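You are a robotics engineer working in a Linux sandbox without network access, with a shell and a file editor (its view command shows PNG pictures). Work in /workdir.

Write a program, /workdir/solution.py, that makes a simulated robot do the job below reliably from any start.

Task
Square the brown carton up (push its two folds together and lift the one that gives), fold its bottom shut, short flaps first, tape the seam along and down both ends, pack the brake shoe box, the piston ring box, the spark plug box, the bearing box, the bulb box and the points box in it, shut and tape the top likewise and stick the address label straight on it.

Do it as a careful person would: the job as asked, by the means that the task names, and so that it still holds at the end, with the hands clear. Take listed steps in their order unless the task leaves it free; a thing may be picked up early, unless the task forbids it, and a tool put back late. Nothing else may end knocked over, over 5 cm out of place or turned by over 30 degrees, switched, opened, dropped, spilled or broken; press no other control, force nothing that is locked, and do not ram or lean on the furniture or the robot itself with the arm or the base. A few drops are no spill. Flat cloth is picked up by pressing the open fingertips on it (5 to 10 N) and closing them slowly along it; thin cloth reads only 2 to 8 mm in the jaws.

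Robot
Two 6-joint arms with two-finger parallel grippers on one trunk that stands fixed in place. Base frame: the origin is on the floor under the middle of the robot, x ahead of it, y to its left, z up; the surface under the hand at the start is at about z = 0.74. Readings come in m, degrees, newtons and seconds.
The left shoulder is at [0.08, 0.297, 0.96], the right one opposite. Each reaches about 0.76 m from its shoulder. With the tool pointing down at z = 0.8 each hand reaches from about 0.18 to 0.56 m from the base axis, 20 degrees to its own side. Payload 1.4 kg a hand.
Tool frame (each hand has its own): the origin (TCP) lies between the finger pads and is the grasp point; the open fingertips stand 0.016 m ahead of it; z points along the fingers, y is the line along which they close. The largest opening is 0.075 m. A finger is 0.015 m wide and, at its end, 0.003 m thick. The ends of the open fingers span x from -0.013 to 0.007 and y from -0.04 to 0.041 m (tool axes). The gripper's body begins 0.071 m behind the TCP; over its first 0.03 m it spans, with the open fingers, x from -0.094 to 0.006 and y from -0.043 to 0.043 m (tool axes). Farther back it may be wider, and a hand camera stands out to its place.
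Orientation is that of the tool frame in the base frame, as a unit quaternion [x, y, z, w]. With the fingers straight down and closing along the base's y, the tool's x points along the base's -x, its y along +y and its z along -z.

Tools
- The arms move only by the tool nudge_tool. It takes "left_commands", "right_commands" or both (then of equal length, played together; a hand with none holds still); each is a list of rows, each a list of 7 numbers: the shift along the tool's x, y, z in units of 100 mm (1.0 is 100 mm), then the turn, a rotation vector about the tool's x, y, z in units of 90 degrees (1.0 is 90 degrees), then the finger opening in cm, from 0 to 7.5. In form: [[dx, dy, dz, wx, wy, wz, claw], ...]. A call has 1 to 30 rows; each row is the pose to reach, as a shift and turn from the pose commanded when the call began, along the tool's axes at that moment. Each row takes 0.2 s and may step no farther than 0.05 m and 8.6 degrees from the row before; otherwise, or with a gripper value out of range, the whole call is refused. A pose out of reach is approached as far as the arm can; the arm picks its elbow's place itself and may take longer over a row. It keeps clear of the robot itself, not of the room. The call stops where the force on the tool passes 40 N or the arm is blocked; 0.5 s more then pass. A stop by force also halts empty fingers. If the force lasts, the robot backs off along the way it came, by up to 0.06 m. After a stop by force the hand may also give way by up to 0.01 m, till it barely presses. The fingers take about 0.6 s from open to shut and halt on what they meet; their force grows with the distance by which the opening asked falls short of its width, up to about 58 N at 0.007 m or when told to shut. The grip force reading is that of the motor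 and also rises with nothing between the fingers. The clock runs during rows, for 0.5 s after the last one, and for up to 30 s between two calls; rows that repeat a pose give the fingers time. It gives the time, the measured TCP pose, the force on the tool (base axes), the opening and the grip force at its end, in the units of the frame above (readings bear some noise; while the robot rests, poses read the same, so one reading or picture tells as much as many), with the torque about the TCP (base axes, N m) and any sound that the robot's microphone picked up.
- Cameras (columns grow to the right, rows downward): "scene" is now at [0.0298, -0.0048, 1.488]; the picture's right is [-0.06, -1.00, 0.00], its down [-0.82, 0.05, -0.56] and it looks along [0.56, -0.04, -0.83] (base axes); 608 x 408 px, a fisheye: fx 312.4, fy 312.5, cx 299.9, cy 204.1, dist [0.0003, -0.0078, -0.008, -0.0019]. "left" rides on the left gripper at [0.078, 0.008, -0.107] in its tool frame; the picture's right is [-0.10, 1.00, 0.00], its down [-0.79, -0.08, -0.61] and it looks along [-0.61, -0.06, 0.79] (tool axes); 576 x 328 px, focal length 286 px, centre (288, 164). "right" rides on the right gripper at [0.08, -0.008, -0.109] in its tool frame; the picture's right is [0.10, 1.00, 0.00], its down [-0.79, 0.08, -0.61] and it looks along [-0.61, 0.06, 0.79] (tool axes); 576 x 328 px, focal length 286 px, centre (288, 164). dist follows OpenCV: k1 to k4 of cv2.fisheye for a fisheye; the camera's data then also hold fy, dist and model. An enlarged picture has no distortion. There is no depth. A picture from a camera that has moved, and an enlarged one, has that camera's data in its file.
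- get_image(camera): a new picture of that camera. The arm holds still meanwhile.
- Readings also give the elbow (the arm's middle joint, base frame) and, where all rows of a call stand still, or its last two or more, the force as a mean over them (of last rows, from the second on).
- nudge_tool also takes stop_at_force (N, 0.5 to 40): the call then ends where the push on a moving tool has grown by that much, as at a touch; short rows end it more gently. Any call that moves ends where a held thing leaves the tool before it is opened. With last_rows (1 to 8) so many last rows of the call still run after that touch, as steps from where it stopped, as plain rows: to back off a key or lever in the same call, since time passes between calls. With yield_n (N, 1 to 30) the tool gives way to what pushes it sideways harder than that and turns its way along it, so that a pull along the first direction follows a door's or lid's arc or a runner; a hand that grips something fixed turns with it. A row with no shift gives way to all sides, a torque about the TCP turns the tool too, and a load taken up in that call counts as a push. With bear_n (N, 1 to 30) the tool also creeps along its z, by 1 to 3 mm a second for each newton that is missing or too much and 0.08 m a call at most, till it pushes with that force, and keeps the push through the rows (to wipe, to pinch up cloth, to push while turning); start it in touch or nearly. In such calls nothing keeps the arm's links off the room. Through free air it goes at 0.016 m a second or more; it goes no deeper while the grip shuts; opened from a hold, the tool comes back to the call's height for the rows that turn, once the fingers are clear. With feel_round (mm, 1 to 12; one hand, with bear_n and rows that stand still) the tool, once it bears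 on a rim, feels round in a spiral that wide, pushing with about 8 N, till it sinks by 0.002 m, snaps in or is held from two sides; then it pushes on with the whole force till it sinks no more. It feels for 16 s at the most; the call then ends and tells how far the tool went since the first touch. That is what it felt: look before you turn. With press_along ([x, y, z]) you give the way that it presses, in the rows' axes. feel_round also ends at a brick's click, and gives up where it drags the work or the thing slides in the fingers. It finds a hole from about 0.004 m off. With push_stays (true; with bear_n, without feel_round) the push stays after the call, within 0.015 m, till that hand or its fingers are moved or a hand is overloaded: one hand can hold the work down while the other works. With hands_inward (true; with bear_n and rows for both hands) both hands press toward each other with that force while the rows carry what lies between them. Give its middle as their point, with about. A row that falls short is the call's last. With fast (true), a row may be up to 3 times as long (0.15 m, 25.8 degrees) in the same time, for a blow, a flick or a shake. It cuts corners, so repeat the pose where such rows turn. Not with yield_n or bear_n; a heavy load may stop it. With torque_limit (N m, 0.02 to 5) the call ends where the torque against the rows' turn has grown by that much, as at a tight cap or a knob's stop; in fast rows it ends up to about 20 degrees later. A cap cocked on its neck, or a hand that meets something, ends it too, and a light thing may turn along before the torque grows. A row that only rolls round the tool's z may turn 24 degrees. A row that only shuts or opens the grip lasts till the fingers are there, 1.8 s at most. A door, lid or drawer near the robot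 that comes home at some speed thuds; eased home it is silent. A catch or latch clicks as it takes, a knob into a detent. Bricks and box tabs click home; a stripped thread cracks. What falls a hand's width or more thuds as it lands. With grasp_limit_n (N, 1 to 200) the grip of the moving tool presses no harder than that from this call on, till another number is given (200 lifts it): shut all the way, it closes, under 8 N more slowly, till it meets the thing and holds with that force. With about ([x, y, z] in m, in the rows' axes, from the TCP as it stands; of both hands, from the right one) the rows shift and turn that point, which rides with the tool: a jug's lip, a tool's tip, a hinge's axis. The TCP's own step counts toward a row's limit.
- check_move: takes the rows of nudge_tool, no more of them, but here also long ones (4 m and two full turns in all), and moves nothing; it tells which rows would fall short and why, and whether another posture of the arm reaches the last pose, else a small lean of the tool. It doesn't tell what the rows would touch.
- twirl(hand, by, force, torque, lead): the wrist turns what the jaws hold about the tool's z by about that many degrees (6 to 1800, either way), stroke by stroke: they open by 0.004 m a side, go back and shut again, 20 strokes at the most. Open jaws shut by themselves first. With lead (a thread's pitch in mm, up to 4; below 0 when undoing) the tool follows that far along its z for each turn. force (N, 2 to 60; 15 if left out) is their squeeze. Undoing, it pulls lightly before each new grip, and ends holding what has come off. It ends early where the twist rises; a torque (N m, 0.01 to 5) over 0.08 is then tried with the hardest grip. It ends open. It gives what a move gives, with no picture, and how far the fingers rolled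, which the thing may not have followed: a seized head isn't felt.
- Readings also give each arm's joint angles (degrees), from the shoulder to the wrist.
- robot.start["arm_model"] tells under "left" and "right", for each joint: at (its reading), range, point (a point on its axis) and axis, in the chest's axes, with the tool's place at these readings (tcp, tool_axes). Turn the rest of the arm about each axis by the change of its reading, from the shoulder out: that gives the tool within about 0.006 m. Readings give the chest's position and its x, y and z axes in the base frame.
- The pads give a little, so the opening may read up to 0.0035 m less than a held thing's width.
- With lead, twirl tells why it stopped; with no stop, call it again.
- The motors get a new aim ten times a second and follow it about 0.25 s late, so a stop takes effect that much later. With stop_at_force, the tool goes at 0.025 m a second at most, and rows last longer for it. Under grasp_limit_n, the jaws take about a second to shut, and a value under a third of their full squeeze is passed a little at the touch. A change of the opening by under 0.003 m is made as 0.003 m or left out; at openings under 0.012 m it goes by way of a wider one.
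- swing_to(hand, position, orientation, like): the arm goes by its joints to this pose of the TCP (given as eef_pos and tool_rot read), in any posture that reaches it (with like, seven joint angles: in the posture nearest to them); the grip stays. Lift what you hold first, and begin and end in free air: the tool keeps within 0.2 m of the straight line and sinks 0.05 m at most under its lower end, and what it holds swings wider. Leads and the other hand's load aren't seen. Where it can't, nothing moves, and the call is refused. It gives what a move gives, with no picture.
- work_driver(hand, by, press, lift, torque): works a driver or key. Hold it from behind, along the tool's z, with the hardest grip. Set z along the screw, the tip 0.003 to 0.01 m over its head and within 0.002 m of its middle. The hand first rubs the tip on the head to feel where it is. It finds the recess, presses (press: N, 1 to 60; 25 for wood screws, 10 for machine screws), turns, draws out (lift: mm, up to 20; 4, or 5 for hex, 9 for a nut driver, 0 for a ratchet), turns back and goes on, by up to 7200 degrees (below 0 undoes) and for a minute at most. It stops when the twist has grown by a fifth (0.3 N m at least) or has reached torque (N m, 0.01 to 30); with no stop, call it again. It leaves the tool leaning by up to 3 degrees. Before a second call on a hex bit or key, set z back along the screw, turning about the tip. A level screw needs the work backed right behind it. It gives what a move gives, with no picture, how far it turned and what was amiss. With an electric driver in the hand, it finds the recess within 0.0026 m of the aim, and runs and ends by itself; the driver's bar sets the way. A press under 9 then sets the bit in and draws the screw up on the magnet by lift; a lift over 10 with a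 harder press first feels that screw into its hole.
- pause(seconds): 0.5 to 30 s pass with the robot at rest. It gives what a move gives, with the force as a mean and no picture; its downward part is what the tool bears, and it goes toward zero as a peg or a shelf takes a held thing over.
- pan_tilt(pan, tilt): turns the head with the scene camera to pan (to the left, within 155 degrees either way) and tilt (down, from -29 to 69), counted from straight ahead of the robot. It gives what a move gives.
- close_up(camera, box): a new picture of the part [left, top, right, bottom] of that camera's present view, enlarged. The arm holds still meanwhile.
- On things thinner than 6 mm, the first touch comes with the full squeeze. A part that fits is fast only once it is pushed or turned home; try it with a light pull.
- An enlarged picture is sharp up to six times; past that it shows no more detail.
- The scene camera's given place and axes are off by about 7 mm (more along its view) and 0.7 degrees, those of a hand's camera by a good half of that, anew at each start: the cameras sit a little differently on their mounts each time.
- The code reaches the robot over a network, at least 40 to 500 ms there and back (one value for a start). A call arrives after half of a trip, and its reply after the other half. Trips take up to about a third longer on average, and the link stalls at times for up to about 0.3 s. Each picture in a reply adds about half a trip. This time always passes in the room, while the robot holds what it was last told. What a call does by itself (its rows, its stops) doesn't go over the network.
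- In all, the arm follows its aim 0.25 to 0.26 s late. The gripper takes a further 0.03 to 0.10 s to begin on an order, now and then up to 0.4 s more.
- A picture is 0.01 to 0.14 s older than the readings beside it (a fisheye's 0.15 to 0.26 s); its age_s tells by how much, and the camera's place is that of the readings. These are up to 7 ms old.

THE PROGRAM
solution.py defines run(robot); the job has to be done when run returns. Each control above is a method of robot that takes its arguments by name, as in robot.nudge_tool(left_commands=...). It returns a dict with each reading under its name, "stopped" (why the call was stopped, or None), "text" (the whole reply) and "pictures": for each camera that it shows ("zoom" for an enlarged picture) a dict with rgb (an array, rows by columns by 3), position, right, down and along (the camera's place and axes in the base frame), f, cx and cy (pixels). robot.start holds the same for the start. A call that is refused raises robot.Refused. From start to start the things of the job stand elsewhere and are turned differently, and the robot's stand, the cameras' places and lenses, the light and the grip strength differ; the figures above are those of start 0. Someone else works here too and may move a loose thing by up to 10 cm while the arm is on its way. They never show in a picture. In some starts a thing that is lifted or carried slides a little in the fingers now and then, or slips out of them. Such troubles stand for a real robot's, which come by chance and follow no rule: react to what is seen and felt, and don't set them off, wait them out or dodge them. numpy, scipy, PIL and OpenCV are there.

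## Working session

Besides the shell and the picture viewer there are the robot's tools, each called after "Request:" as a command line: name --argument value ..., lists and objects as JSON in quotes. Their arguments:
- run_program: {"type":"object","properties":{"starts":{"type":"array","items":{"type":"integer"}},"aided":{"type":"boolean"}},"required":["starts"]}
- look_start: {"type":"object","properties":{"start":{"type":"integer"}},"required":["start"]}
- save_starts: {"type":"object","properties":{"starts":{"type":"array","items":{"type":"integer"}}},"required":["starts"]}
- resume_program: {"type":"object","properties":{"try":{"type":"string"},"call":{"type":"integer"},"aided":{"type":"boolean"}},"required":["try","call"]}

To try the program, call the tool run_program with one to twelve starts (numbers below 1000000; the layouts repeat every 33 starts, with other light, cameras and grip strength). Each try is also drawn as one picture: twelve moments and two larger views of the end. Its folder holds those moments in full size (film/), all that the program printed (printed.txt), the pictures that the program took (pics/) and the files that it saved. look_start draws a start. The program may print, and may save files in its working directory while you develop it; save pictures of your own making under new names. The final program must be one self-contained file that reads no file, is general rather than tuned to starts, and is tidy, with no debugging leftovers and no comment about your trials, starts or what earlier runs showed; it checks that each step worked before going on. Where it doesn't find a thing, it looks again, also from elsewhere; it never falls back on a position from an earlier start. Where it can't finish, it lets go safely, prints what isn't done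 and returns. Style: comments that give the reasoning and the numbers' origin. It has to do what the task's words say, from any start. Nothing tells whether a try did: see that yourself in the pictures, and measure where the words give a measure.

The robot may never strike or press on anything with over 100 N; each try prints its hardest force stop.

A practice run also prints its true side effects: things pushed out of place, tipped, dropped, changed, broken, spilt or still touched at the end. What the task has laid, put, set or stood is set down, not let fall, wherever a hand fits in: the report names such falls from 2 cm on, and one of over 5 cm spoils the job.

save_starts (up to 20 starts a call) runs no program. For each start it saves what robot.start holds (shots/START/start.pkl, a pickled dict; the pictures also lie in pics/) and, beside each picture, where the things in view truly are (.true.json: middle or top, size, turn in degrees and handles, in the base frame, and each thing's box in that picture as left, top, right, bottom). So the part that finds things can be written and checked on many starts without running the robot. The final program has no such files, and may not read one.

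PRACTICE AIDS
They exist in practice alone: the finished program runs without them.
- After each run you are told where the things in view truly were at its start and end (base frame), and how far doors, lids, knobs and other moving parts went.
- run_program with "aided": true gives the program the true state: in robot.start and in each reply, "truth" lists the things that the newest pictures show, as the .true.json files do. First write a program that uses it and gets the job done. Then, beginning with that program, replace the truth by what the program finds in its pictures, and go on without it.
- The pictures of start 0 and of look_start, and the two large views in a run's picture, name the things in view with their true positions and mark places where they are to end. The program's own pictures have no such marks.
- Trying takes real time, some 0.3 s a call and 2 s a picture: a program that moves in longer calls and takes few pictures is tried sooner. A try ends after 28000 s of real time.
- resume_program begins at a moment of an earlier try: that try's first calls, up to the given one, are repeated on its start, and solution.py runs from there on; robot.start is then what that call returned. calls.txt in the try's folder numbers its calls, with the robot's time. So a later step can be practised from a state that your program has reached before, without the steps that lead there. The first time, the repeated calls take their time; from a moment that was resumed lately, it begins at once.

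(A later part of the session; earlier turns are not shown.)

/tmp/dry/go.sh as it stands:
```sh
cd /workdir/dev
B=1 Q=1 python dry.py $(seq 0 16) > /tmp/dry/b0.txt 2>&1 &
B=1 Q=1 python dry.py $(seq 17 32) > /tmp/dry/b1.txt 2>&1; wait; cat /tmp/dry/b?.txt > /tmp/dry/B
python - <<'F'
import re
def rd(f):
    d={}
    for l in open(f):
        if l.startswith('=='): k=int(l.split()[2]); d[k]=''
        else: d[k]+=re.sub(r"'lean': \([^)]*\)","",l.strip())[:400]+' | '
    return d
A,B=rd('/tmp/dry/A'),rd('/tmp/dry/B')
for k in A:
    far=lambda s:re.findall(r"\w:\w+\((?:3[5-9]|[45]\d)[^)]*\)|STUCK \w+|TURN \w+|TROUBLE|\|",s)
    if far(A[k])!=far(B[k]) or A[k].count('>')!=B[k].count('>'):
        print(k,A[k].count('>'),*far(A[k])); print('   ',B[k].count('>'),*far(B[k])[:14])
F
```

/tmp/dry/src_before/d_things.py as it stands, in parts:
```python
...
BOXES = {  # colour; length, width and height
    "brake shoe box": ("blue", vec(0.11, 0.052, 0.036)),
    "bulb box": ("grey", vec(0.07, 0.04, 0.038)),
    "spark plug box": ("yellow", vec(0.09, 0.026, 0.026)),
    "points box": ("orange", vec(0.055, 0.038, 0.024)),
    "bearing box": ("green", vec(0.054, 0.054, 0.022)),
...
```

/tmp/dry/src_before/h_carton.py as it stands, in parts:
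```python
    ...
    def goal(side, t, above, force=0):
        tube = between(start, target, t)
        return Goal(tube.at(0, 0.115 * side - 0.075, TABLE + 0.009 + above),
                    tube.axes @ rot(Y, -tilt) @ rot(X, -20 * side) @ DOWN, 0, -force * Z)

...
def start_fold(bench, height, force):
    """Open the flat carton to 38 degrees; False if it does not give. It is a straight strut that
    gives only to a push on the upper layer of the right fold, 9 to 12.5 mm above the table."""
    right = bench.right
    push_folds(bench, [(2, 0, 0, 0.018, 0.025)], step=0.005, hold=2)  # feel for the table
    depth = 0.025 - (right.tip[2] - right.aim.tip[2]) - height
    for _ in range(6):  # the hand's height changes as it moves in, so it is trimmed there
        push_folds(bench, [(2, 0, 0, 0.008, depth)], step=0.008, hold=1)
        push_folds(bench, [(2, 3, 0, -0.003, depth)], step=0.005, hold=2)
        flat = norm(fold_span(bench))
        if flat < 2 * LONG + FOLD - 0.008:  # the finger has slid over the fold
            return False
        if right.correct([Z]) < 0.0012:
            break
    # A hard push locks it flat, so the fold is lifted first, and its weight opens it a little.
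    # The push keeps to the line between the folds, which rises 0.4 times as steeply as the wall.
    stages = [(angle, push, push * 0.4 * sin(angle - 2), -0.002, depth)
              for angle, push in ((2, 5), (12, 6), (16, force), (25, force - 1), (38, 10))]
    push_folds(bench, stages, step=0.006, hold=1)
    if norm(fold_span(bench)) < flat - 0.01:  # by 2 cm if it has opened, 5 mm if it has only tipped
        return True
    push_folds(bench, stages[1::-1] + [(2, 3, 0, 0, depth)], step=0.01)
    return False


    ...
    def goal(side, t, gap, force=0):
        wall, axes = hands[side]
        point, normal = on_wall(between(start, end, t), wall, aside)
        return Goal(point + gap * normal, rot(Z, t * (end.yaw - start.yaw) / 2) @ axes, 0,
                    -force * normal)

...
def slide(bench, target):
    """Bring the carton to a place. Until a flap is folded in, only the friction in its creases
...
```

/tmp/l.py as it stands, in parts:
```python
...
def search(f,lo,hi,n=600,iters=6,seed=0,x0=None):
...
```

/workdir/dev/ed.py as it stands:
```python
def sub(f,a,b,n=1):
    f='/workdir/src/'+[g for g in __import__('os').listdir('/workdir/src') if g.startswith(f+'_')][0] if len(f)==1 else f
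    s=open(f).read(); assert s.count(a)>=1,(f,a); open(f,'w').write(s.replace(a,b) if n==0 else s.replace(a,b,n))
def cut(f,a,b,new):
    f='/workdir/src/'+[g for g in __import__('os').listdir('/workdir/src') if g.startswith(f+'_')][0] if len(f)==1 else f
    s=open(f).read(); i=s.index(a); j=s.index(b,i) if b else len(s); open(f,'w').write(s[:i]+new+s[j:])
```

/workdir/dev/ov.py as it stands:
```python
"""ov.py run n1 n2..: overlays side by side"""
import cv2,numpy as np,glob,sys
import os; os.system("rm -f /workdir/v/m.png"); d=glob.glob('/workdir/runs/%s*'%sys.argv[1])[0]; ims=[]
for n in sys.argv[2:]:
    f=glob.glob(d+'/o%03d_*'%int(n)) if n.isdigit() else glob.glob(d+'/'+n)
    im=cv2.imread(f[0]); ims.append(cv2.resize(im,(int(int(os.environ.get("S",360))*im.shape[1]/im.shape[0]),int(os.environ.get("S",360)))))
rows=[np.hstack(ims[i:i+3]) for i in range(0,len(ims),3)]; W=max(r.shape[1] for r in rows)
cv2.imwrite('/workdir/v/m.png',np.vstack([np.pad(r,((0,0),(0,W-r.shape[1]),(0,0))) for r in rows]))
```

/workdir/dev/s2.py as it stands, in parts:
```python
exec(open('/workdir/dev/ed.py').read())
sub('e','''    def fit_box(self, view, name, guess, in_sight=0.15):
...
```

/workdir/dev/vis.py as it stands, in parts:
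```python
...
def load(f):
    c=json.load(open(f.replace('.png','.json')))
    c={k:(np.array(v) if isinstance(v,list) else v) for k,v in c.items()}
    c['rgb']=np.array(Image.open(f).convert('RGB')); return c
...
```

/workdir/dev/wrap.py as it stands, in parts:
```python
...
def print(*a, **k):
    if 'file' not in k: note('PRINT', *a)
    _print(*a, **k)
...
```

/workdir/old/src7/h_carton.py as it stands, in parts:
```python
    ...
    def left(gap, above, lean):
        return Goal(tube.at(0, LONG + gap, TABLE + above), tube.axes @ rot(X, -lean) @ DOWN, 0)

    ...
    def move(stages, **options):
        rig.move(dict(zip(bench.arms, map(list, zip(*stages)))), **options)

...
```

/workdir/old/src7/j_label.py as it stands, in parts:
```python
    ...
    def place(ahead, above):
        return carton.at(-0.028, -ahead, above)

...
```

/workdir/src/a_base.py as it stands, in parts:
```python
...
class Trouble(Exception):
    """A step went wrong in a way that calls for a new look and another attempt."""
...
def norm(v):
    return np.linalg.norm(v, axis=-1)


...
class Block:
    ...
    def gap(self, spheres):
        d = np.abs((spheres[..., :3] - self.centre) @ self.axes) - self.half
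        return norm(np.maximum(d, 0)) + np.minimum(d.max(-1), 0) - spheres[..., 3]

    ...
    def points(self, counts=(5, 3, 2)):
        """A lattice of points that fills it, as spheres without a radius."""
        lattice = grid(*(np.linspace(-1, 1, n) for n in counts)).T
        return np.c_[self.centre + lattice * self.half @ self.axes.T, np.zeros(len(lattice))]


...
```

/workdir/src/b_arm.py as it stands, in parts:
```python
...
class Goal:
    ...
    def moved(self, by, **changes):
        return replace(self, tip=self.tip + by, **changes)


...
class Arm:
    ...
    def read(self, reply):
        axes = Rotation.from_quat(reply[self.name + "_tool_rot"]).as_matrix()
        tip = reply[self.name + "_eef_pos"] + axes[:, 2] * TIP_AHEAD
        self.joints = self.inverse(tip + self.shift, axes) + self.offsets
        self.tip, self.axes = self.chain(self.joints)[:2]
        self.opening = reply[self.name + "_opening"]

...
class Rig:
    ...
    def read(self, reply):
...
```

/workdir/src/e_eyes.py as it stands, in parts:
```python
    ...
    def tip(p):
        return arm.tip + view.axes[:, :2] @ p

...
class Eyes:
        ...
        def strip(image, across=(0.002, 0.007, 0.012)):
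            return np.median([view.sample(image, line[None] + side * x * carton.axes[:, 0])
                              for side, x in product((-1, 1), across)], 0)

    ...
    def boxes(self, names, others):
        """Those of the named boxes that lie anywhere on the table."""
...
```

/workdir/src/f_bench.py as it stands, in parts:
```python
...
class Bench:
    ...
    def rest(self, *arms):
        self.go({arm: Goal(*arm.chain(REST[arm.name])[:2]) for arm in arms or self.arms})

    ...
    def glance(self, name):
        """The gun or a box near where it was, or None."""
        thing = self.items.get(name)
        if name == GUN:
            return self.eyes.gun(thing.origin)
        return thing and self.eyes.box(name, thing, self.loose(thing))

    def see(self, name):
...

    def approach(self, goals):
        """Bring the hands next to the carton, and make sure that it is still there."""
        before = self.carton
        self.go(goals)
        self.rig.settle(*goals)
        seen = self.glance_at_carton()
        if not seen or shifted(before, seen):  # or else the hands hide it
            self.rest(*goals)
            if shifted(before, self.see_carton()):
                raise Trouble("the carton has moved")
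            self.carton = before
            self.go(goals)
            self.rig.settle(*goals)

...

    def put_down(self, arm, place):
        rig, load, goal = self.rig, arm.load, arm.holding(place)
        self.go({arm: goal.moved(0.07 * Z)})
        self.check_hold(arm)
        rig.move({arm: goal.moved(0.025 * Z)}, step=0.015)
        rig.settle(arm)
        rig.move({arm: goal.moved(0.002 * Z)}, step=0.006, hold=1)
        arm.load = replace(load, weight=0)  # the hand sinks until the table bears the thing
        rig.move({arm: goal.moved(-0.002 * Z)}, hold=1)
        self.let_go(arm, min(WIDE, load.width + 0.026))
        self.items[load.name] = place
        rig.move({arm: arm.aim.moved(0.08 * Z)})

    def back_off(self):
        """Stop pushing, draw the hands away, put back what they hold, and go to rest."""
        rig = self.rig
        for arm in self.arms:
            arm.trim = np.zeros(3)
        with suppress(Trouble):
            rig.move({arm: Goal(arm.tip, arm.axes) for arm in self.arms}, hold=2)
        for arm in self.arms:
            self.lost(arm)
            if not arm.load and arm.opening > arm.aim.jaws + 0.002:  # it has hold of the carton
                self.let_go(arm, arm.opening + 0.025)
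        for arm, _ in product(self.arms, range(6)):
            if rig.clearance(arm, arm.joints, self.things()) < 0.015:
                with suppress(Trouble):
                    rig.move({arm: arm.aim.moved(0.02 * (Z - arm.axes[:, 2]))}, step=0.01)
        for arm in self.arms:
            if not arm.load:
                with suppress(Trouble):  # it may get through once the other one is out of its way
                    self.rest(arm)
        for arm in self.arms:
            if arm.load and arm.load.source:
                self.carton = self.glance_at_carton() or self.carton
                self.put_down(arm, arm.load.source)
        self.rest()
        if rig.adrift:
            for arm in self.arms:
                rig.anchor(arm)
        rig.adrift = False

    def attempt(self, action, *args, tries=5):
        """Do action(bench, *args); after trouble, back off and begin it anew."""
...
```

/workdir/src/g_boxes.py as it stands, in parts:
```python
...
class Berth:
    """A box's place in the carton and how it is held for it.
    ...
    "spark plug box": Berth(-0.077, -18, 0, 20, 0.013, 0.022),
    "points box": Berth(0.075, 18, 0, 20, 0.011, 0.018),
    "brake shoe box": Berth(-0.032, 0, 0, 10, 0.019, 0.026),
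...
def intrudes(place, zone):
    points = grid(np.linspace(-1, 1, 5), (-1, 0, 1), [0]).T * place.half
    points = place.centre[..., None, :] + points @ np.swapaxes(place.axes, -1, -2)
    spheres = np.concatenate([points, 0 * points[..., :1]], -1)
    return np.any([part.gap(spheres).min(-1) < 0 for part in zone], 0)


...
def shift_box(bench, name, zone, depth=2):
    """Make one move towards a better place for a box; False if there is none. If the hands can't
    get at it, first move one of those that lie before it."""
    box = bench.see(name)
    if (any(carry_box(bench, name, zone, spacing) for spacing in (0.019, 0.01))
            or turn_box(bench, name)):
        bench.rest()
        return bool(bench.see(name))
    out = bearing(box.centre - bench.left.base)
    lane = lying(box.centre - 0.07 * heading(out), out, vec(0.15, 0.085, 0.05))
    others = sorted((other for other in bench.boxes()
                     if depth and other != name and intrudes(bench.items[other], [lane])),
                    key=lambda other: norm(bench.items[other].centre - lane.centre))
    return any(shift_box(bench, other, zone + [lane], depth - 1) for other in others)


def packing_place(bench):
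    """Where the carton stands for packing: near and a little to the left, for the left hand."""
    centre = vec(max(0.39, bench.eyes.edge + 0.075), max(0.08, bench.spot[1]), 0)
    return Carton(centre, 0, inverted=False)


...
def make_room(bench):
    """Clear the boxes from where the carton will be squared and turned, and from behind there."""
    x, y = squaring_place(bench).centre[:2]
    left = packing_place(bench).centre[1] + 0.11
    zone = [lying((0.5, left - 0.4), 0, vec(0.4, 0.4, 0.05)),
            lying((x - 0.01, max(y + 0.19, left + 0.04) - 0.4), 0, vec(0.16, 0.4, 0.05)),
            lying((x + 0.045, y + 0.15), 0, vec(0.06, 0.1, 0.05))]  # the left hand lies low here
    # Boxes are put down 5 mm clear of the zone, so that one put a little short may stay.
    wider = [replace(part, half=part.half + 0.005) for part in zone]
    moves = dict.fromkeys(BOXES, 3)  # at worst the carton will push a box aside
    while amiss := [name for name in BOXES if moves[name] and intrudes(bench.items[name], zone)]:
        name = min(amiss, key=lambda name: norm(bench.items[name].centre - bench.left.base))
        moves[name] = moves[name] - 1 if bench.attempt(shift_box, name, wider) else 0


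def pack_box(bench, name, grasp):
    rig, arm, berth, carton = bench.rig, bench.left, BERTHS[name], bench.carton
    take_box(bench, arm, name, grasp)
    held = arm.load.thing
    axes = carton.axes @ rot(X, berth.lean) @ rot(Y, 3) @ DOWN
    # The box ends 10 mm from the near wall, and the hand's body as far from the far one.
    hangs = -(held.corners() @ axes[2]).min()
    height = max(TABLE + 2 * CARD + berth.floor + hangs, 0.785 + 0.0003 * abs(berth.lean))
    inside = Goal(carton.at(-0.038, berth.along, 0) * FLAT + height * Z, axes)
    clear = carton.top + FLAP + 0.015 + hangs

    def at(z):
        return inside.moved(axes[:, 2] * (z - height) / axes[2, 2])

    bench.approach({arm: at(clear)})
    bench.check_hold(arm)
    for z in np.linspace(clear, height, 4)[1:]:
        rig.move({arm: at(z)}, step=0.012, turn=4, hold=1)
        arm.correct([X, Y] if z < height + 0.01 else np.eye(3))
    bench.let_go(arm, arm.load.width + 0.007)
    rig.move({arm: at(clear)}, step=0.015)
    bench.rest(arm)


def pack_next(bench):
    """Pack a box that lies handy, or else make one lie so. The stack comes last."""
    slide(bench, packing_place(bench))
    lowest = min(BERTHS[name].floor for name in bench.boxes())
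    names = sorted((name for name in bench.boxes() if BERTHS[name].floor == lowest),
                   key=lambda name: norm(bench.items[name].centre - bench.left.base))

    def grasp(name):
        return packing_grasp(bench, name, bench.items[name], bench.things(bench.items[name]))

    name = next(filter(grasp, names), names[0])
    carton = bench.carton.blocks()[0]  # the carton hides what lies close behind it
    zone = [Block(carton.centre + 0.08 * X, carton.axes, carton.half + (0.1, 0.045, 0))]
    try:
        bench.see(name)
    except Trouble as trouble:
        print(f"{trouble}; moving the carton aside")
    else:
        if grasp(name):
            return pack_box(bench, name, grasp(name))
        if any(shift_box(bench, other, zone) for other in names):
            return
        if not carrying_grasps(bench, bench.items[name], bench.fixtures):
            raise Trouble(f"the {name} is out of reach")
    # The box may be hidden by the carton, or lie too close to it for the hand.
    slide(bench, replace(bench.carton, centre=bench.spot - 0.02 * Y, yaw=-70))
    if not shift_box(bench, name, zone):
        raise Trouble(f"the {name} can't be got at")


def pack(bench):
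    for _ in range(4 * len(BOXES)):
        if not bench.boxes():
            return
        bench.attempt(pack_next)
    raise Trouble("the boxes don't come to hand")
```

```bash
cd /workdir && dev/m 136_start111 155 173 | cut -c1-90; S=400 python dev/ov.py 136_start111 156 173
```

```text
155 l [.435 .346 .803] e[4 1 5] o49.8 
156 OFFSET l spa [0. -1.] y2 q.95 [-10. 40. 88. 53. 90. 25.]
157 l [.434 .346 .799] e[4 2 5] o49.8 
158 l [.431 .344 .794] e[1 0 0] o49.8 
159 l [.431 .343 .755] e[0 -1 2] o49.8 
160 l [.43 .343 .752] e[-1 -1 -1] o25.2 
161 l [.422 .341 .814] e[-8 -2 -14] o25.2 
163 l [.378 .498 .785] e[4 1 5] o25.2 
164 l [.376 .497 .781] e[2 0 1] o25.2 
165 l [.375 .496 .78] e[1 -1 0] o25.2 
166 l [.375 .497 .77] e[0 0 13] o25.2 
167 l [.375 .497 .77] e[0 0 17] o25.2 
168 l [.375 .496 .771] e[1 -2 1] o25.2 
169 l [.375 .496 .771] e[1 -2 1] o52.1 
170 l [.373 .493 .841] e[-2 -4 -8] o52.1 
173 spark plug box None
```

View /workdir/v/m.png

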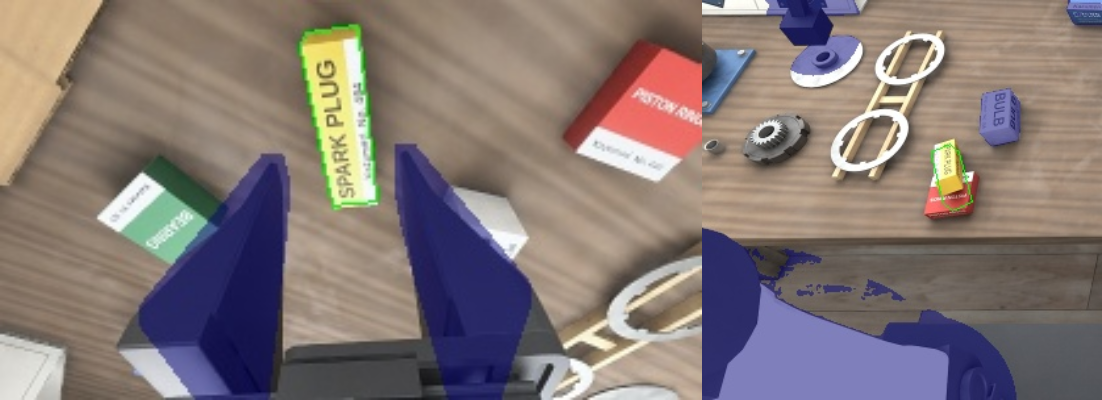

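```bash
cd /workdir/dev && python - <<'E'
exec(open('/workdir/dev/ed.py').read())
sub('f','''    def approach(self, goals):''','''    def see_boxes(self):
        """Any of them may have been moved. One that is hidden now is sought when its turn comes."""
        for name in self.boxes():
            self.items[name] = self.glance(name) or self.items[name]

    def approach(self, goals):''')
sub('f','''    def put_down(self, arm, place):
''','''    def put_down(self, arm, place, anyhow=False):
''')
sub('f','''        rig.move({arm: goal.moved(-0.002 * Z)}, hold=1)
''','''        rig.move({arm: goal.moved(-0.002 * Z)}, hold=1)
        if arm.tip[2] > goal.tip[2] + 0.012 and not anyhow:  # the lowest box is 0.018 high
            arm.load = load
            rig.move({arm: goal.moved(0.08 * Z)}, step=0.012)
            raise Trouble(f"something lies where the {load.name} is to go")
''')
sub('f','self.put_down(arm, arm.load.source)','self.put_down(arm, arm.load.source, anyhow=True)')
sub('g','''        return bool(bench.see(name))
''','''        return True
''')
cut('g','''    while amiss := [name for name in BOXES''','''def pack_box''','''
    def clear_next(bench):
        bench.see_boxes()
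        if amiss := [name for name in BOXES if moves[name] and intrudes(bench.items[name], zone)]:
            name = min(amiss, key=lambda name: norm(bench.items[name].centre - bench.left.base))
            moves[name] = moves[name] - 1 if shift_box(bench, name, wider) else 0
        return amiss

    while bench.attempt(clear_next, tries=3):
        pass


''')
sub('g','''    slide(bench, packing_place(bench))
    lowest''','''    slide(bench, packing_place(bench))
    bench.see_boxes()
    lowest''')
sub('g','bench.attempt(pack_next)','bench.attempt(pack_next, tries=3)')
E
cd /workdir; python - <<'E'
import re,glob,numpy as np
# tip height error at the last move of each put-down of a box
out=[]
for f in glob.glob('/workdir/runs/13[156]_*/log.txt'):
    L=[l for l in open(f,errors='ignore')]; mode=None; prev=None
    for l in L:
        if '> carry_box' in l: mode='c'
        elif '> pack_box' in l or '=====' in l or 'slide' in l: mode=None
        m=re.search(r'\s[lr] \[\s*(\S+)\s+(\S+)\s+([\d.]+)\s*\] e\[\s*(\S+)\s+(\S+)\s+(\S+)\] r\d+ o([\d.]+)',l)
        if m and mode:
            cur=(float(m[3]),int(m[6]),float(m[7]))
            if prev and cur[2]>prev[2]+15 and prev[2]>15 and prev[0]<0.79: out.append(prev[1])
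            prev=cur
print(len(out),np.bincount(np.clip(out,0,30)))
E
n=$(grep -a "PRINT a long" runs/136_start128/log.txt | awk '{print $1}'); dev/m 136_start128 $((n-30)) $((n+1)) | cut -c1-130; sed -n '/^def break_long_flaps/,$p' src/h_carton.py
```

```text
154 [40 26 18 14 13 11 11  6  5  5  1  2  1  1]
639 l [.503 .104 .81] e[0 2 2] r [.31 -.036 .808] e[-1 -2 0] 
640 l [.504 .102 .809] e[2 0 1] r [.311 -.033 .809] e[1 1 1] 
641 l [.501 .102 .805] e[-1 0 -3] r [.311 -.033 .808] e[0 1 0] 
642 l [0.5 .102 .805] e[-2 0 -3] r [.311 -.033 .808] e[1 1 0] 
643 carton Carton [.407 .034 1.25 2.625 2.5 90. -2.5 90.] 
644 l [.435 .118 .802] e[-6 -4 -6] F2 r [.372 -.058 .804] e[-3 0 -4] F2 
645 l [.465 .138 .812] e[0 -2 4] r [.353 -.074 .804] e[2 2 -4] 
647 carton Carton [.406 .032 37.125 1.688 2.5 90. -1.25 90.] 
647 > slide_stroke
649 l [.461 .138 .81] e[0 1 2] r [.351 -.072 .809] e[0 0 1] 
650 l [.461 .138 .809] e[1 1 1] r [.351 -.072 .808] e[0 0 0] 
651 carton Carton [.405 .032 37.375 1.125 2.5 88.75 -2.5 90.] 
652 l [.396 .123 .801] e[-2 -2 -7] F2 r [.419 -.063 .808] e[-4 2 0] F2 
653 l [.405 .149 .807] e[-4 -4 -1] r [.411 -.09 .803] e[0 3 -5] 
655 carton Carton [.407 .033 67.5 1.875 1.25 90. -1.25 90.] 
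655 > break_long_flaps
657 l [.461 .153 .874] e[1 0 0] r [.357 -.089 .873] e[-1 -1 -1] 
658 carton Carton [.406 .033 67.25 1.875 1.25 90. -1.25 90.] 
659 l [.449 .13 .864] e[-1 -1 -3] r [.36 -.066 .867] e[-7 1 0] 
660 l [.444 .121 .863] e[-2 1 -1] F4 r [.364 -.059 .868] e[-7 -3 3] F4 
661 l [.443 .106 .865] e[4 5 8] F7 r [.37 -.044 .866] e[-8 -7 9] F7 
662 l [.459 .088 .883] e[28 5 24] r7 F10 r [.377 -.026 .865] e[-9 -8 6] r4 F10 
663 l [.463 .073 .868] e[35 -4 26] r10 F7 r [.391 .003 .855] e[3 16 13] r7 F7 
664 l [.464 .069 .861] e[37 -5 22] r10 F6 r [.394 .008 .848] e[4 17 8] r7 F6 
666 l [.452 .144 .877] e[-8 -9 -17] r [.355 -.085 .87] e[-2 3 -24] 
668 carton Carton [.424 .08 55. -.375 10. 90. 43.75 90.] 
668 PRINT a long flap has not given way; trying again
669 l [.491 .408 1.125] e[0 0 0] r [.502 -.297 1.126] e[0 1 -1] 
def break_long_flaps(bench):
    """Start the stiff creases of the long flaps with open jaws: one finger bears on the wall at
    the hinge while the other levers the flap over. The two hands push against each other."""
    rig, carton = bench.rig, bench.carton

    def goal(side, angle, out, above, force=0):
        normal = carton.axes[:, 0] * side
        across = Z * cos(angle) - normal * sin(angle)  # from the lower finger to the upper one
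        pointing = -Z * sin(angle) - normal * cos(angle)
        # The hands come in askew, and the left one upside down, to stay within their joints.
        swing, roll = (34, -5) if side > 0 else (15, 1)
        across = rot(pointing, roll) @ across
        lower = carton.at(side * (SHORT + 0.003 + out), 0, above)
        return Goal(lower + 0.039 * across, frame(rot(across, swing) @ pointing, -side * across),
                    WIDE, -force * normal)

    bench.approach({arm: goal(arm.side, 38, 0.075, 0) for arm in bench.arms})
    # They are aimed ever lower, or the upper fingers would ride up over the flaps' edges.
    for stage in ((38, 0.052, -0.006), (38, 0.04, -0.009, 4), (38, 0.02, -0.017, 7),
                  (38, 0, -0.015, 10), (52, 0, -0.025, 7), (62, 0, -0.022, 6)):
        rig.move(both(bench, goal, [stage]), step=0.008, turn=3)
        for arm in bench.arms:
            arm.correct([Z])
    rig.pause(2.5)
    rig.move(both(bench, goal, [(52, 0, -0.015), (40, 0.01, 0), (38, 0.075, 0.02)]),
             step=0.015, turn=4)
    bench.carton = replace(carton, flaps=vec(35, 90, 35, 90))


def press_long_flaps(bench):
    """Press both long flaps level for a while; they then rest about half shut."""
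    rig, carton = bench.rig, bench.carton
    # For each hand, at an open flap and at a shut one: the slants that leave the joints most room.
    slants = {1: ((-76, 52, -117), (-75, 49, -92)), -1: ((83, 44, 124), (86, 47, 86))}

    def goal(side, angle, force=0, away=0):
        axes = rot(Z, carton.yaw - LONG_FLAPS_YAW) @ tilted(*lerp(*slants[side], angle / 90))
        pose = on_flap(carton, FAR_SIDE if side > 0 else NEAR_SIDE, angle, 0.05, axes, force)
        return pose.moved(away * (side * carton.axes[:, 0] + 0.4 * Z))

    bench.approach({arm: goal(arm.side, 15, 0, 0.03) for arm in bench.arms})
    rig.move(both(bench, goal, [(a, np.interp(a, (20, 50, 90), (0, 4, 7)))
                                for a in np.linspace(20, 90, 7)]), step=0.012)
    rig.pause(3.5)
    rig.move(both(bench, goal, [(80,), (60,), (40,), (40, 0, 0.07)]))
    bench.carton = replace(carton, flaps=vec(45, 90, 45, 90))


def fold_long_flaps(bench):
    slide(bench, replace(bench.carton, centre=bench.spot, yaw=LONG_FLAPS_YAW))
    if bench.carton.flaps[::2].min() < 22:
        break_long_flaps(bench)
        bench.rest()
        if bench.see_carton().flaps[::2].min() < 15:
            raise Trouble("a long flap has not given way")
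    press_long_flaps(bench)
    bench.rest()
    if bench.see_carton().flaps[::2].min() < 15:  # past 20, the far one hardly shows in the outline
        raise Trouble("a long flap has sprung back")
```

```bash
cd /workdir; python - <<'E'
import re,glob,numpy as np
for f in glob.glob('/workdir/runs/13[156]_*/log.txt'):
    L=[l for l in open(f,errors='ignore')]; mode=None; prev=None
    for l in L:
        if '> carry_box' in l: mode=l.split('carry_box')[1].strip()
        elif '> pack_box' in l or '=====' in l or 'slide' in l: mode=None
        if ' box (array' in l: at=l.split('array')[1][:18]
        m=re.search(r'\s[lr] \[\s*(\S+)\s+(\S+)\s+([\d.]+)\s*\] e\[\s*(\S+)\s+(\S+)\s+(\S+)\] r(\d+) o([\d.]+)',l)
        if m and mode:
            cur=(float(m[3]),int(m[6]),float(m[8]),m[1],m[2],m[7],l.split()[0])
            if prev and cur[2]>prev[2]+15 and prev[2]>15 and prev[0]<0.79 and prev[1]>8: print(f[14:26],mode,at,prev)
            prev=cur
E
```

```text
131_start90/ spark plug box ([0.586, 0.088, 0. (0.756, 11, 25.2, '0.414', '0.304', '1', '1234')
135_start116 brake shoe box ([0.642, 0.414, 0. (0.76, 9, 51.2, '0.407', '0.289', '0', '560')
136_start103 spark plug box ([0.577, 0.338, 0. (0.764, 13, 25.4, '0.534', '0.487', '1', '117')
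136_start103 brake shoe box ([0.77 , 0.484, 0. (0.765, 9, 51.2, '0.413', '0.291', '2', '565')
131_start91/ spark plug box ([0.574, 0.253, 0. (0.757, 10, 25.1, '0.449', '0.558', '0', '149')
136_start111 bearing box ([0.544, 0.271, 0. (0.756, 11, 53.8, '0.578', '0.389', '0', '301')
135_start111 bearing box ([0.544, 0.271, 0. (0.757, 9, 53.8, '0.347', '0.49', '0', '167')
135_start104 brake shoe box ([0.629, 0.399, 0. (0.766, 12, 52.6, '0.457', '0.366', '1', '550')
135_start123 brake shoe box ([0.495, 0.427, 0. (0.765, 9, 51.1, '0.476', '0.448', '0', '138')
135_start103 spark plug box ([0.577, 0.337, 0. (0.761, 9, 25.4, '0.532', '0.486', '1', '120')
```

```bash
cd /workdir/dev && python - <<'E'
exec(open('/workdir/dev/ed.py').read())
sub('f','''        if arm.tip[2] > goal.tip[2] + 0.012 and not anyhow:  # the lowest box is 0.018 high
            arm.load = load
            rig.move({arm: goal.moved(0.08 * Z)}, step=0.012)
            raise Trouble(f"something lies where the {load.name} is to go")
''','''        if arm.tip[2] > goal.tip[2] + 0.01 and not anyhow:  # a box may have been moved here
            arm.load = load
            rig.move({arm: goal.moved(0.08 * Z)}, step=0.012)
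            self.rest(arm)
            self.see_boxes()
            if any(self.items[name].gap(place.points()).min() < 0 for name in self.boxes()):
                raise Trouble(f"a box lies where the {load.name} is to go")
            return self.put_down(arm, place, anyhow=True)
''')
E
grep -n "def points" -A4 ../src/a_base.py; cd /workdir; n=$(grep -a "pack_box points" runs/136_start119/log.txt | awk '{print $1}' | tail -1); dev/m 136_start119 $((n-1)) $((n+22)) | cut -c1-100
```

```text
119:    def points(self, counts=(5, 3, 2)):
120-        """A lattice of points that fills it, as spheres without a radius."""
121-        lattice = grid(*(np.linspace(-1, 1, n) for n in counts)).T
122-        return np.c_[self.centre + lattice * self.half @ self.axes.T, np.zeros(len(lattice))]
123-
510 carton Carton [.385 .08 0.5 2.438 1.25 0. 1.25 1.25] 
511 points box (array([.446, .425, .752]), 31)
511 > pack_box points box
511 > take_box points box
513 points box (array([.445, .425, .752]), 31)
514 l [.441 .418 .802] e[3 -2 6] o62.3 
515 OFFSET l poi [0. 2.] y-2 q.93 [-17. 26. 112. 21. 95. 13.]
516 l [.44 .42 .796] e[3 -2 5] o62.3 
517 l [.439 .422 .793] e[1 0 2] o62.3 
518 l [.438 .422 .791] e[1 0 0] o62.3 
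519 l [.439 .423 .752] e[2 1 1] o62.3 
520 l [.437 .422 .75] e[-1 0 -1] o37.0 
521 l [.429 .42 .812] e[-8 -2 -14] o37.0 
523 carton Carton [.385 .08 .25 2.625 1.25 1.25 1.25 1.25] 
524 l [.353 .114 .908] e[0 -4 3] o37.0 
525 l [.349 .136 .845] e[-1 0 -2] o37.0 
526 l [.348 .153 .794] e[2 -2 4] o37.0 
527 l [.346 .155 .792] e[0 0 2] o45.1 
528 l [.356 .106 .954] e[0 7 -8] r8 o45.1 
530 carton Carton [.385 .08 .25 2.625 1.25 0. 1.25 1.25] 
531 brake shoe box (array([.539, .345, .758]), -36)
531 > pack_box brake shoe box
531 > take_box brake shoe box
533 brake shoe box (array([.539, .345, .758]), -36)
```

```bash
cd /workdir/dev && python - <<'E'
exec(open('/workdir/dev/ed.py').read())
sub('f','.gap(place.points()).min() < 0 for name','.gap(place.points()).min() < 0.002 for name')
sub('g','Berth(0.075, 18, 0, 20, 0.011, 0.018)','Berth(0.075, 18, 0, 30, 0.013, 0.016)')
E
awk 'length>100 {print FILENAME": "FNR}' ../src/*.py; cp /tmp/dry/B /tmp/dry/A; bash /tmp/dry/go.sh; grep -o "l:poi([-0-9]*,16)" /tmp/dry/B | sort | uniq -c; grep -c "again\|TROUBLE" /tmp/dry/B; python mk.py 99
```

```text
      3 l:poi(15,16)
     29 l:poi(30,16)
      1 l:poi(5,16)
0
```

```bash
cd /workdir; ls; ls runs | tail -5; awk 'length>100' src/*.py | head; wc -l solution.py src/*.py
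```

```text
dev
old
pics
runs
shots
solution.py
src
start0
v
136_start103
136_start111
136_start119
136_start128
136_start95
  3077 solution.py
   134 src/a_base.py
   402 src/b_arm.py
   138 src/c_view.py
   180 src/d_things.py
   391 src/e_eyes.py
   348 src/f_bench.py
   357 src/g_boxes.py
   526 src/h_carton.py
   278 src/i_tape.py
   126 src/j_label.py
    32 src/k_run.py
  5989 total
```

Request:
run_program --starts '[132,133,134,135,136,137,138,139,140,141,142,143]'

```text
start 132: the program ran to its end; ended at 1498 s after 909 calls; force stops 0; side effects: none; picture: runs/137_start132/film.png
truly, at the start (base frame, m): brown carton middle [0.344, 0.078, 0.742], turned -83.0 degrees; brake shoe box middle [0.569, 0.407, 0.758], turned 79.0 degrees; brown carton inside top [0.299, 0.073, 0.818], turned -83.0 degrees; piston ring box middle [0.601, 0.225, 0.749], turned -52.0 degrees; spark plug box middle [0.479, 0.257, 0.753], turned 71.0 degrees; bearing box middle [0.683, 0.36, 0.751], turned 177.0 degrees; bulb box middle [0.35, 0.361, 0.759], turned -169.0 degrees; points box middle [0.346, 0.254, 0.752], turned 110.0 degrees; address label middle [0.535, -0.438, 0.815], turned -96.0 degrees; brown carton back bottom flap middle [0.273, -0.081, 0.751], turned to 0.0 degrees (shut 90.0, open 0.0); brown carton back wall middle [0.361, -0.071, 0.751], turned to 178.0 degrees (shut 90.0, open 0.0); brown carton front bottom flap middle [0.255, 0.068, 0.742], turned to 0.0 degrees (shut 90.0, open 0.0); brown carton left bottom flap middle [0.255, 0.103, 0.748], turned to 0.0 degrees (shut 90.0, open 0.0); brown carton left wall middle [0.339, 0.113, 0.748], turned to 2.0 degrees (shut 90.0, open 0.0); brown carton back top flap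 middle [0.449, -0.06, 0.751], turned to 0.0 degrees (shut 90.0, open 0.0); brown carton left top flap middle [0.424, 0.123, 0.748], turned to 0.0 degrees (shut 90.0, open 0.0)
truly, at the end (base frame, m): brown carton middle [0.385, 0.089, 0.792], turned 37.0 degrees; piston ring box middle [0.449, 0.01, 0.814], turned -141.0 degrees; address label middle [0.444, 0.001, 0.845], turned -57.0 degrees; red tape gun middle [0.427, -0.283, 0.769], turned 4.0 degrees; label feeder middle [0.561, -0.441, 0.777], turned -97.0 degrees; brown carton back top flap middle [0.458, 0.0, 0.843], turned to 90.2 degrees (shut 90.0, open 0.0); brown carton left top flap middle [0.373, -0.014, 0.839], turned to 90.5 degrees (shut 90.0, open 0.0); brown carton back wall middle [0.481, -0.031, 0.792], turned to 91.9 degrees (shut 90.0, open 0.0)
truly, parts that move: brown carton back bottom flap turns from 90 (shut) to 0 (open) degrees: 0 at the start, -4.8 to 90.4 on the way, 90 at the end; brown carton back wall turns from 90 (shut) to 0 (open) degrees: 178 at the start, 45 to 178 on the way, 91.9 at the end; brown carton front bottom flap turns from 90 (shut) to 0 (open) degrees: 0 at the start, -1.2 to 90.4 on the way, 90 at the end; brown carton left bottom flap turns from 90 (shut) to 0 (open) degrees: 0 at the start, 0 to 151.9 on the way, 89.7 at the end; brown carton left wall turns from 90 (shut) to 0 (open) degrees: 2 at the start, 2 to 135 on the way, 88.1 at the end; brown carton back top flap turns from 90 (shut) to 0 (open) degrees: 0 at the start, -0.6 to 90.3 on the way, 90.2 at the end; brown carton left top flap turns from 90 (shut) to 0 (open) degrees: 0 at the start, 0 to 152.4 on the way, 90.5 at the end; brown carton front top flap turns from 90 (shut) to 0 (open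) degrees: 0 at the start, -0.9 to 90.4 on the way, 90.3 at the end
Done.
calls 909 t 1497.8 real 1614

start 133: the program ran to its end; ended at 1570 s after 923 calls; force stops 0; side effects: none; picture: runs/137_start133/film.png
truly, at the start (base frame, m): brown carton middle [0.464, -0.031, 0.742], turned -92.0 degrees; brake shoe box middle [0.685, 0.282, 0.758], turned 123.0 degrees; brown carton inside top [0.419, -0.029, 0.818], turned -92.0 degrees; piston ring box middle [0.565, 0.124, 0.749], turned -173.0 degrees; spark plug box middle [0.354, 0.273, 0.753], turned -62.0 degrees; bearing box middle [0.577, 0.386, 0.751], turned -117.0 degrees; bulb box middle [0.522, 0.275, 0.759], turned 149.0 degrees; points box middle [0.453, 0.138, 0.752], turned -100.0 degrees; brown carton back bottom flap middle [0.37, -0.177, 0.751], turned to 0.0 degrees (shut 90.0, open 0.0); brown carton front bottom flap middle [0.375, -0.028, 0.742], turned to 0.0 degrees (shut 90.0, open 0.0); brown carton left bottom flap middle [0.38, 0.007, 0.748], turned to 0.0 degrees (shut 90.0, open 0.0); brown carton back wall middle [0.459, -0.18, 0.751], turned to 178.0 degrees (shut 90.0, open 0.0); brown carton left wall middle [0.465, 0.004, 0.748], turned to 2.0 degrees (shut 90.0, open 0.0); brown carton back top flap middle [0.547, -0.183, 0.751], turned to 0.0 degrees (shut 90.0, open 0.0); brown carton front top flap middle [0.552, -0.034, 0.742], turned to 0.0 degrees (shut 90.0, open 0.0); brown carton left top flap middle [0.55, 0.002, 0.748], turned to 0.0 degrees (shut 90.0, open 0.0)
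truly, at the end (base frame, m): brown carton middle [0.387, 0.09, 0.792], turned 33.0 degrees; piston ring box middle [0.448, 0.003, 0.814], turned -145.0 degrees; address label middle [0.442, 0.006, 0.845], turned -58.0 degrees; red tape gun middle [0.485, -0.376, 0.769], turned 9.0 degrees; steel plate middle [0.443, 0.54, 0.753], turned -80.0 degrees; plate rest middle [0.518, 0.54, 0.746], turned -90.0 degrees; brown carton back top flap middle [0.456, -0.003, 0.843], turned to 90.2 degrees (shut 90.0, open 0.0); steel plate middle [0.593, 0.54, 0.753], turned -60.0 degrees; brown carton left top flap middle [0.369, -0.012, 0.839], turned to 90.6 degrees (shut 90.0, open 0.0); brown carton back wall middle [0.477, -0.035, 0.792], turned to 92.6 degrees (shut 90.0, open 0.0)
truly, parts that move: brown carton back bottom flap turns from 90 (shut) to 0 (open) degrees: 0 at the start, -1.6 to 90.3 on the way, 90 at the end; brown carton front bottom flap turns from 90 (shut) to 0 (open) degrees: 0 at the start, -0.5 to 90.3 on the way, 90 at the end; brown carton left bottom flap turns from 90 (shut) to 0 (open) degrees: 0 at the start, 0 to 153.7 on the way, 89.7 at the end; brown carton back wall turns from 90 (shut) to 0 (open) degrees: 178 at the start, 45 to 178 on the way, 92.6 at the end; brown carton left wall turns from 90 (shut) to 0 (open) degrees: 2 at the start, 2 to 135 on the way, 87.4 at the end; brown carton back top flap turns from 90 (shut) to 0 (open) degrees: 0 at the start, 0 to 90.4 on the way, 90.2 at the end; brown carton front top flap turns from 90 (shut) to 0 (open) degrees: 0 at the start, -0.4 to 90.3 on the way, 90.2 at the end; brown carton left top flap turns from 90 (shut) to 0 (open) degrees: 0 at the start, 0 to 152.5 on the way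, 90.6 at the end
Done.
calls 923 t 1570.0 real 1624

start 134: the program ran to its end; ended at 2068 s after 1181 calls; force stops 0; side effects: none; picture: runs/137_start134/film.png
truly, at the start (base frame, m): brown carton middle [0.47, -0.02, 0.742], turned -87.0 degrees; brake shoe box middle [0.731, 0.26, 0.758], turned 60.0 degrees; brown carton inside top [0.425, -0.022, 0.818], turned -87.0 degrees; piston ring box middle [0.749, 0.058, 0.749], turned 79.0 degrees; spark plug box middle [0.492, 0.28, 0.753], turned 49.0 degrees; bearing box middle [0.592, 0.182, 0.751], turned -28.0 degrees; bulb box middle [0.473, 0.189, 0.759], turned 166.0 degrees; points box middle [0.681, 0.403, 0.752], turned -51.0 degrees; brown carton back bottom flap middle [0.387, -0.174, 0.751], turned to 0.0 degrees (shut 90.0, open 0.0); brown carton front bottom flap middle [0.381, -0.024, 0.742], turned to 0.0 degrees (shut 90.0, open 0.0); brown carton left bottom flap middle [0.383, 0.011, 0.748], turned to 0.0 degrees (shut 90.0, open 0.0); steel plate middle [0.493, 0.59, 0.753], turned -80.0 degrees; brown carton back wall middle [0.476, -0.17, 0.751], turned to 178.0 degrees (shut 90.0, open 0.0); brown carton left wall middle [0.468, 0.015, 0.748], turned to 2.0 degrees (shut 90.0, open 0.0); plate rest middle [0.568, 0.59, 0.746], turned -90.0 degrees; brown carton back top flap middle [0.565, -0.166, 0.751], turned to 0.0 degrees (shut 90.0, open 0.0)
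truly, at the end (base frame, m): brown carton middle [0.405, 0.089, 0.792], turned 39.0 degrees; piston ring box middle [0.471, 0.013, 0.814], turned -142.0 degrees; address label middle [0.475, 0.013, 0.845], turned -52.0 degrees; red tape gun middle [0.548, -0.355, 0.769], turned 7.0 degrees; brown carton back top flap middle [0.479, 0.0, 0.843], turned to 90.3 degrees (shut 90.0, open 0.0); brown carton left top flap middle [0.397, -0.017, 0.839], turned to 90.6 degrees (shut 90.0, open 0.0); steel plate middle [0.493, 0.59, 0.753], turned -80.0 degrees; brown carton back wall middle [0.503, -0.029, 0.792], turned to 90.2 degrees (shut 90.0, open 0.0); plate rest middle [0.568, 0.59, 0.746], turned -90.0 degrees; brown carton left wall middle [0.368, -0.041, 0.792], turned to 89.8 degrees (shut 90.0, open 0.0)
truly, parts that move: brown carton back bottom flap turns from 90 (shut) to 0 (open) degrees: 0 at the start, -1.9 to 90.3 on the way, 90 at the end; brown carton front bottom flap turns from 90 (shut) to 0 (open) degrees: 0 at the start, -1.6 to 90.4 on the way, 90 at the end; brown carton left bottom flap turns from 90 (shut) to 0 (open) degrees: 0 at the start, 0 to 155.5 on the way, 89.7 at the end; brown carton back wall turns from 90 (shut) to 0 (open) degrees: 178 at the start, 45 to 178 on the way, 90.2 at the end; brown carton left wall turns from 90 (shut) to 0 (open) degrees: 2 at the start, 2 to 135 on the way, 89.8 at the end; brown carton back top flap turns from 90 (shut) to 0 (open) degrees: 0 at the start, -0.4 to 90.4 on the way, 90.3 at the end; brown carton left top flap turns from 90 (shut) to 0 (open) degrees: 0 at the start, 0 to 152.4 on the way, 90.6 at the end; brown carton front top flap turns from 90 (shut) to 0 (open) degrees: 0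 at the start, -0.6 to 90.4 on the way, 90.2 at the end
stopped in row 7 (left hand): the held thing left the tool; the commanded pose is now the measured one; trying again
the bearing box is not in the hand; trying again
the bearing box is not in the hand; trying again
the bearing box is not in the hand; trying again
the tape has not been laid in one piece; trying again
Done.
calls 1181 t 2067.3 real 2029

start 135: the program ran to its end; ended at 1711 s after 954 calls; force stops 0; side effects: none; picture: runs/137_start135/film.png
truly, at the start (base frame, m): brown carton middle [0.374, -0.062, 0.742], turned -84.0 degrees; brake shoe box middle [0.549, 0.357, 0.758], turned 19.0 degrees; brown carton inside top [0.33, -0.066, 0.818], turned -84.0 degrees; piston ring box middle [0.587, -0.079, 0.749], turned -34.0 degrees; spark plug box middle [0.572, 0.099, 0.753], turned 75.0 degrees; bearing box middle [0.323, 0.129, 0.751], turned -61.0 degrees; bulb box middle [0.381, 0.272, 0.759], turned 143.0 degrees; points box middle [0.636, 0.175, 0.752], turned -84.0 degrees; address label middle [0.489, -0.538, 0.815], turned -86.0 degrees; steel plate middle [0.393, 0.54, 0.753], turned -80.0 degrees; plate rest middle [0.468, 0.54, 0.746], turned -90.0 degrees; red tape gun middle [0.456, -0.387, 0.769], turned 6.0 degrees; clutch hub middle [0.398, 0.685, 0.754], turned -78.0 degrees; brown carton right bottom flap middle [0.308, -0.254, 0.744], turned to -0.0 degrees (shut 90.0, open 0.0); label feeder middle [0.515, -0.536, 0.777], turned -86.0 degrees; brown carton back bottom flap middle [0.301, -0.22, 0.751], turned to 0.0 degrees (shut 90.0, open 0.0)
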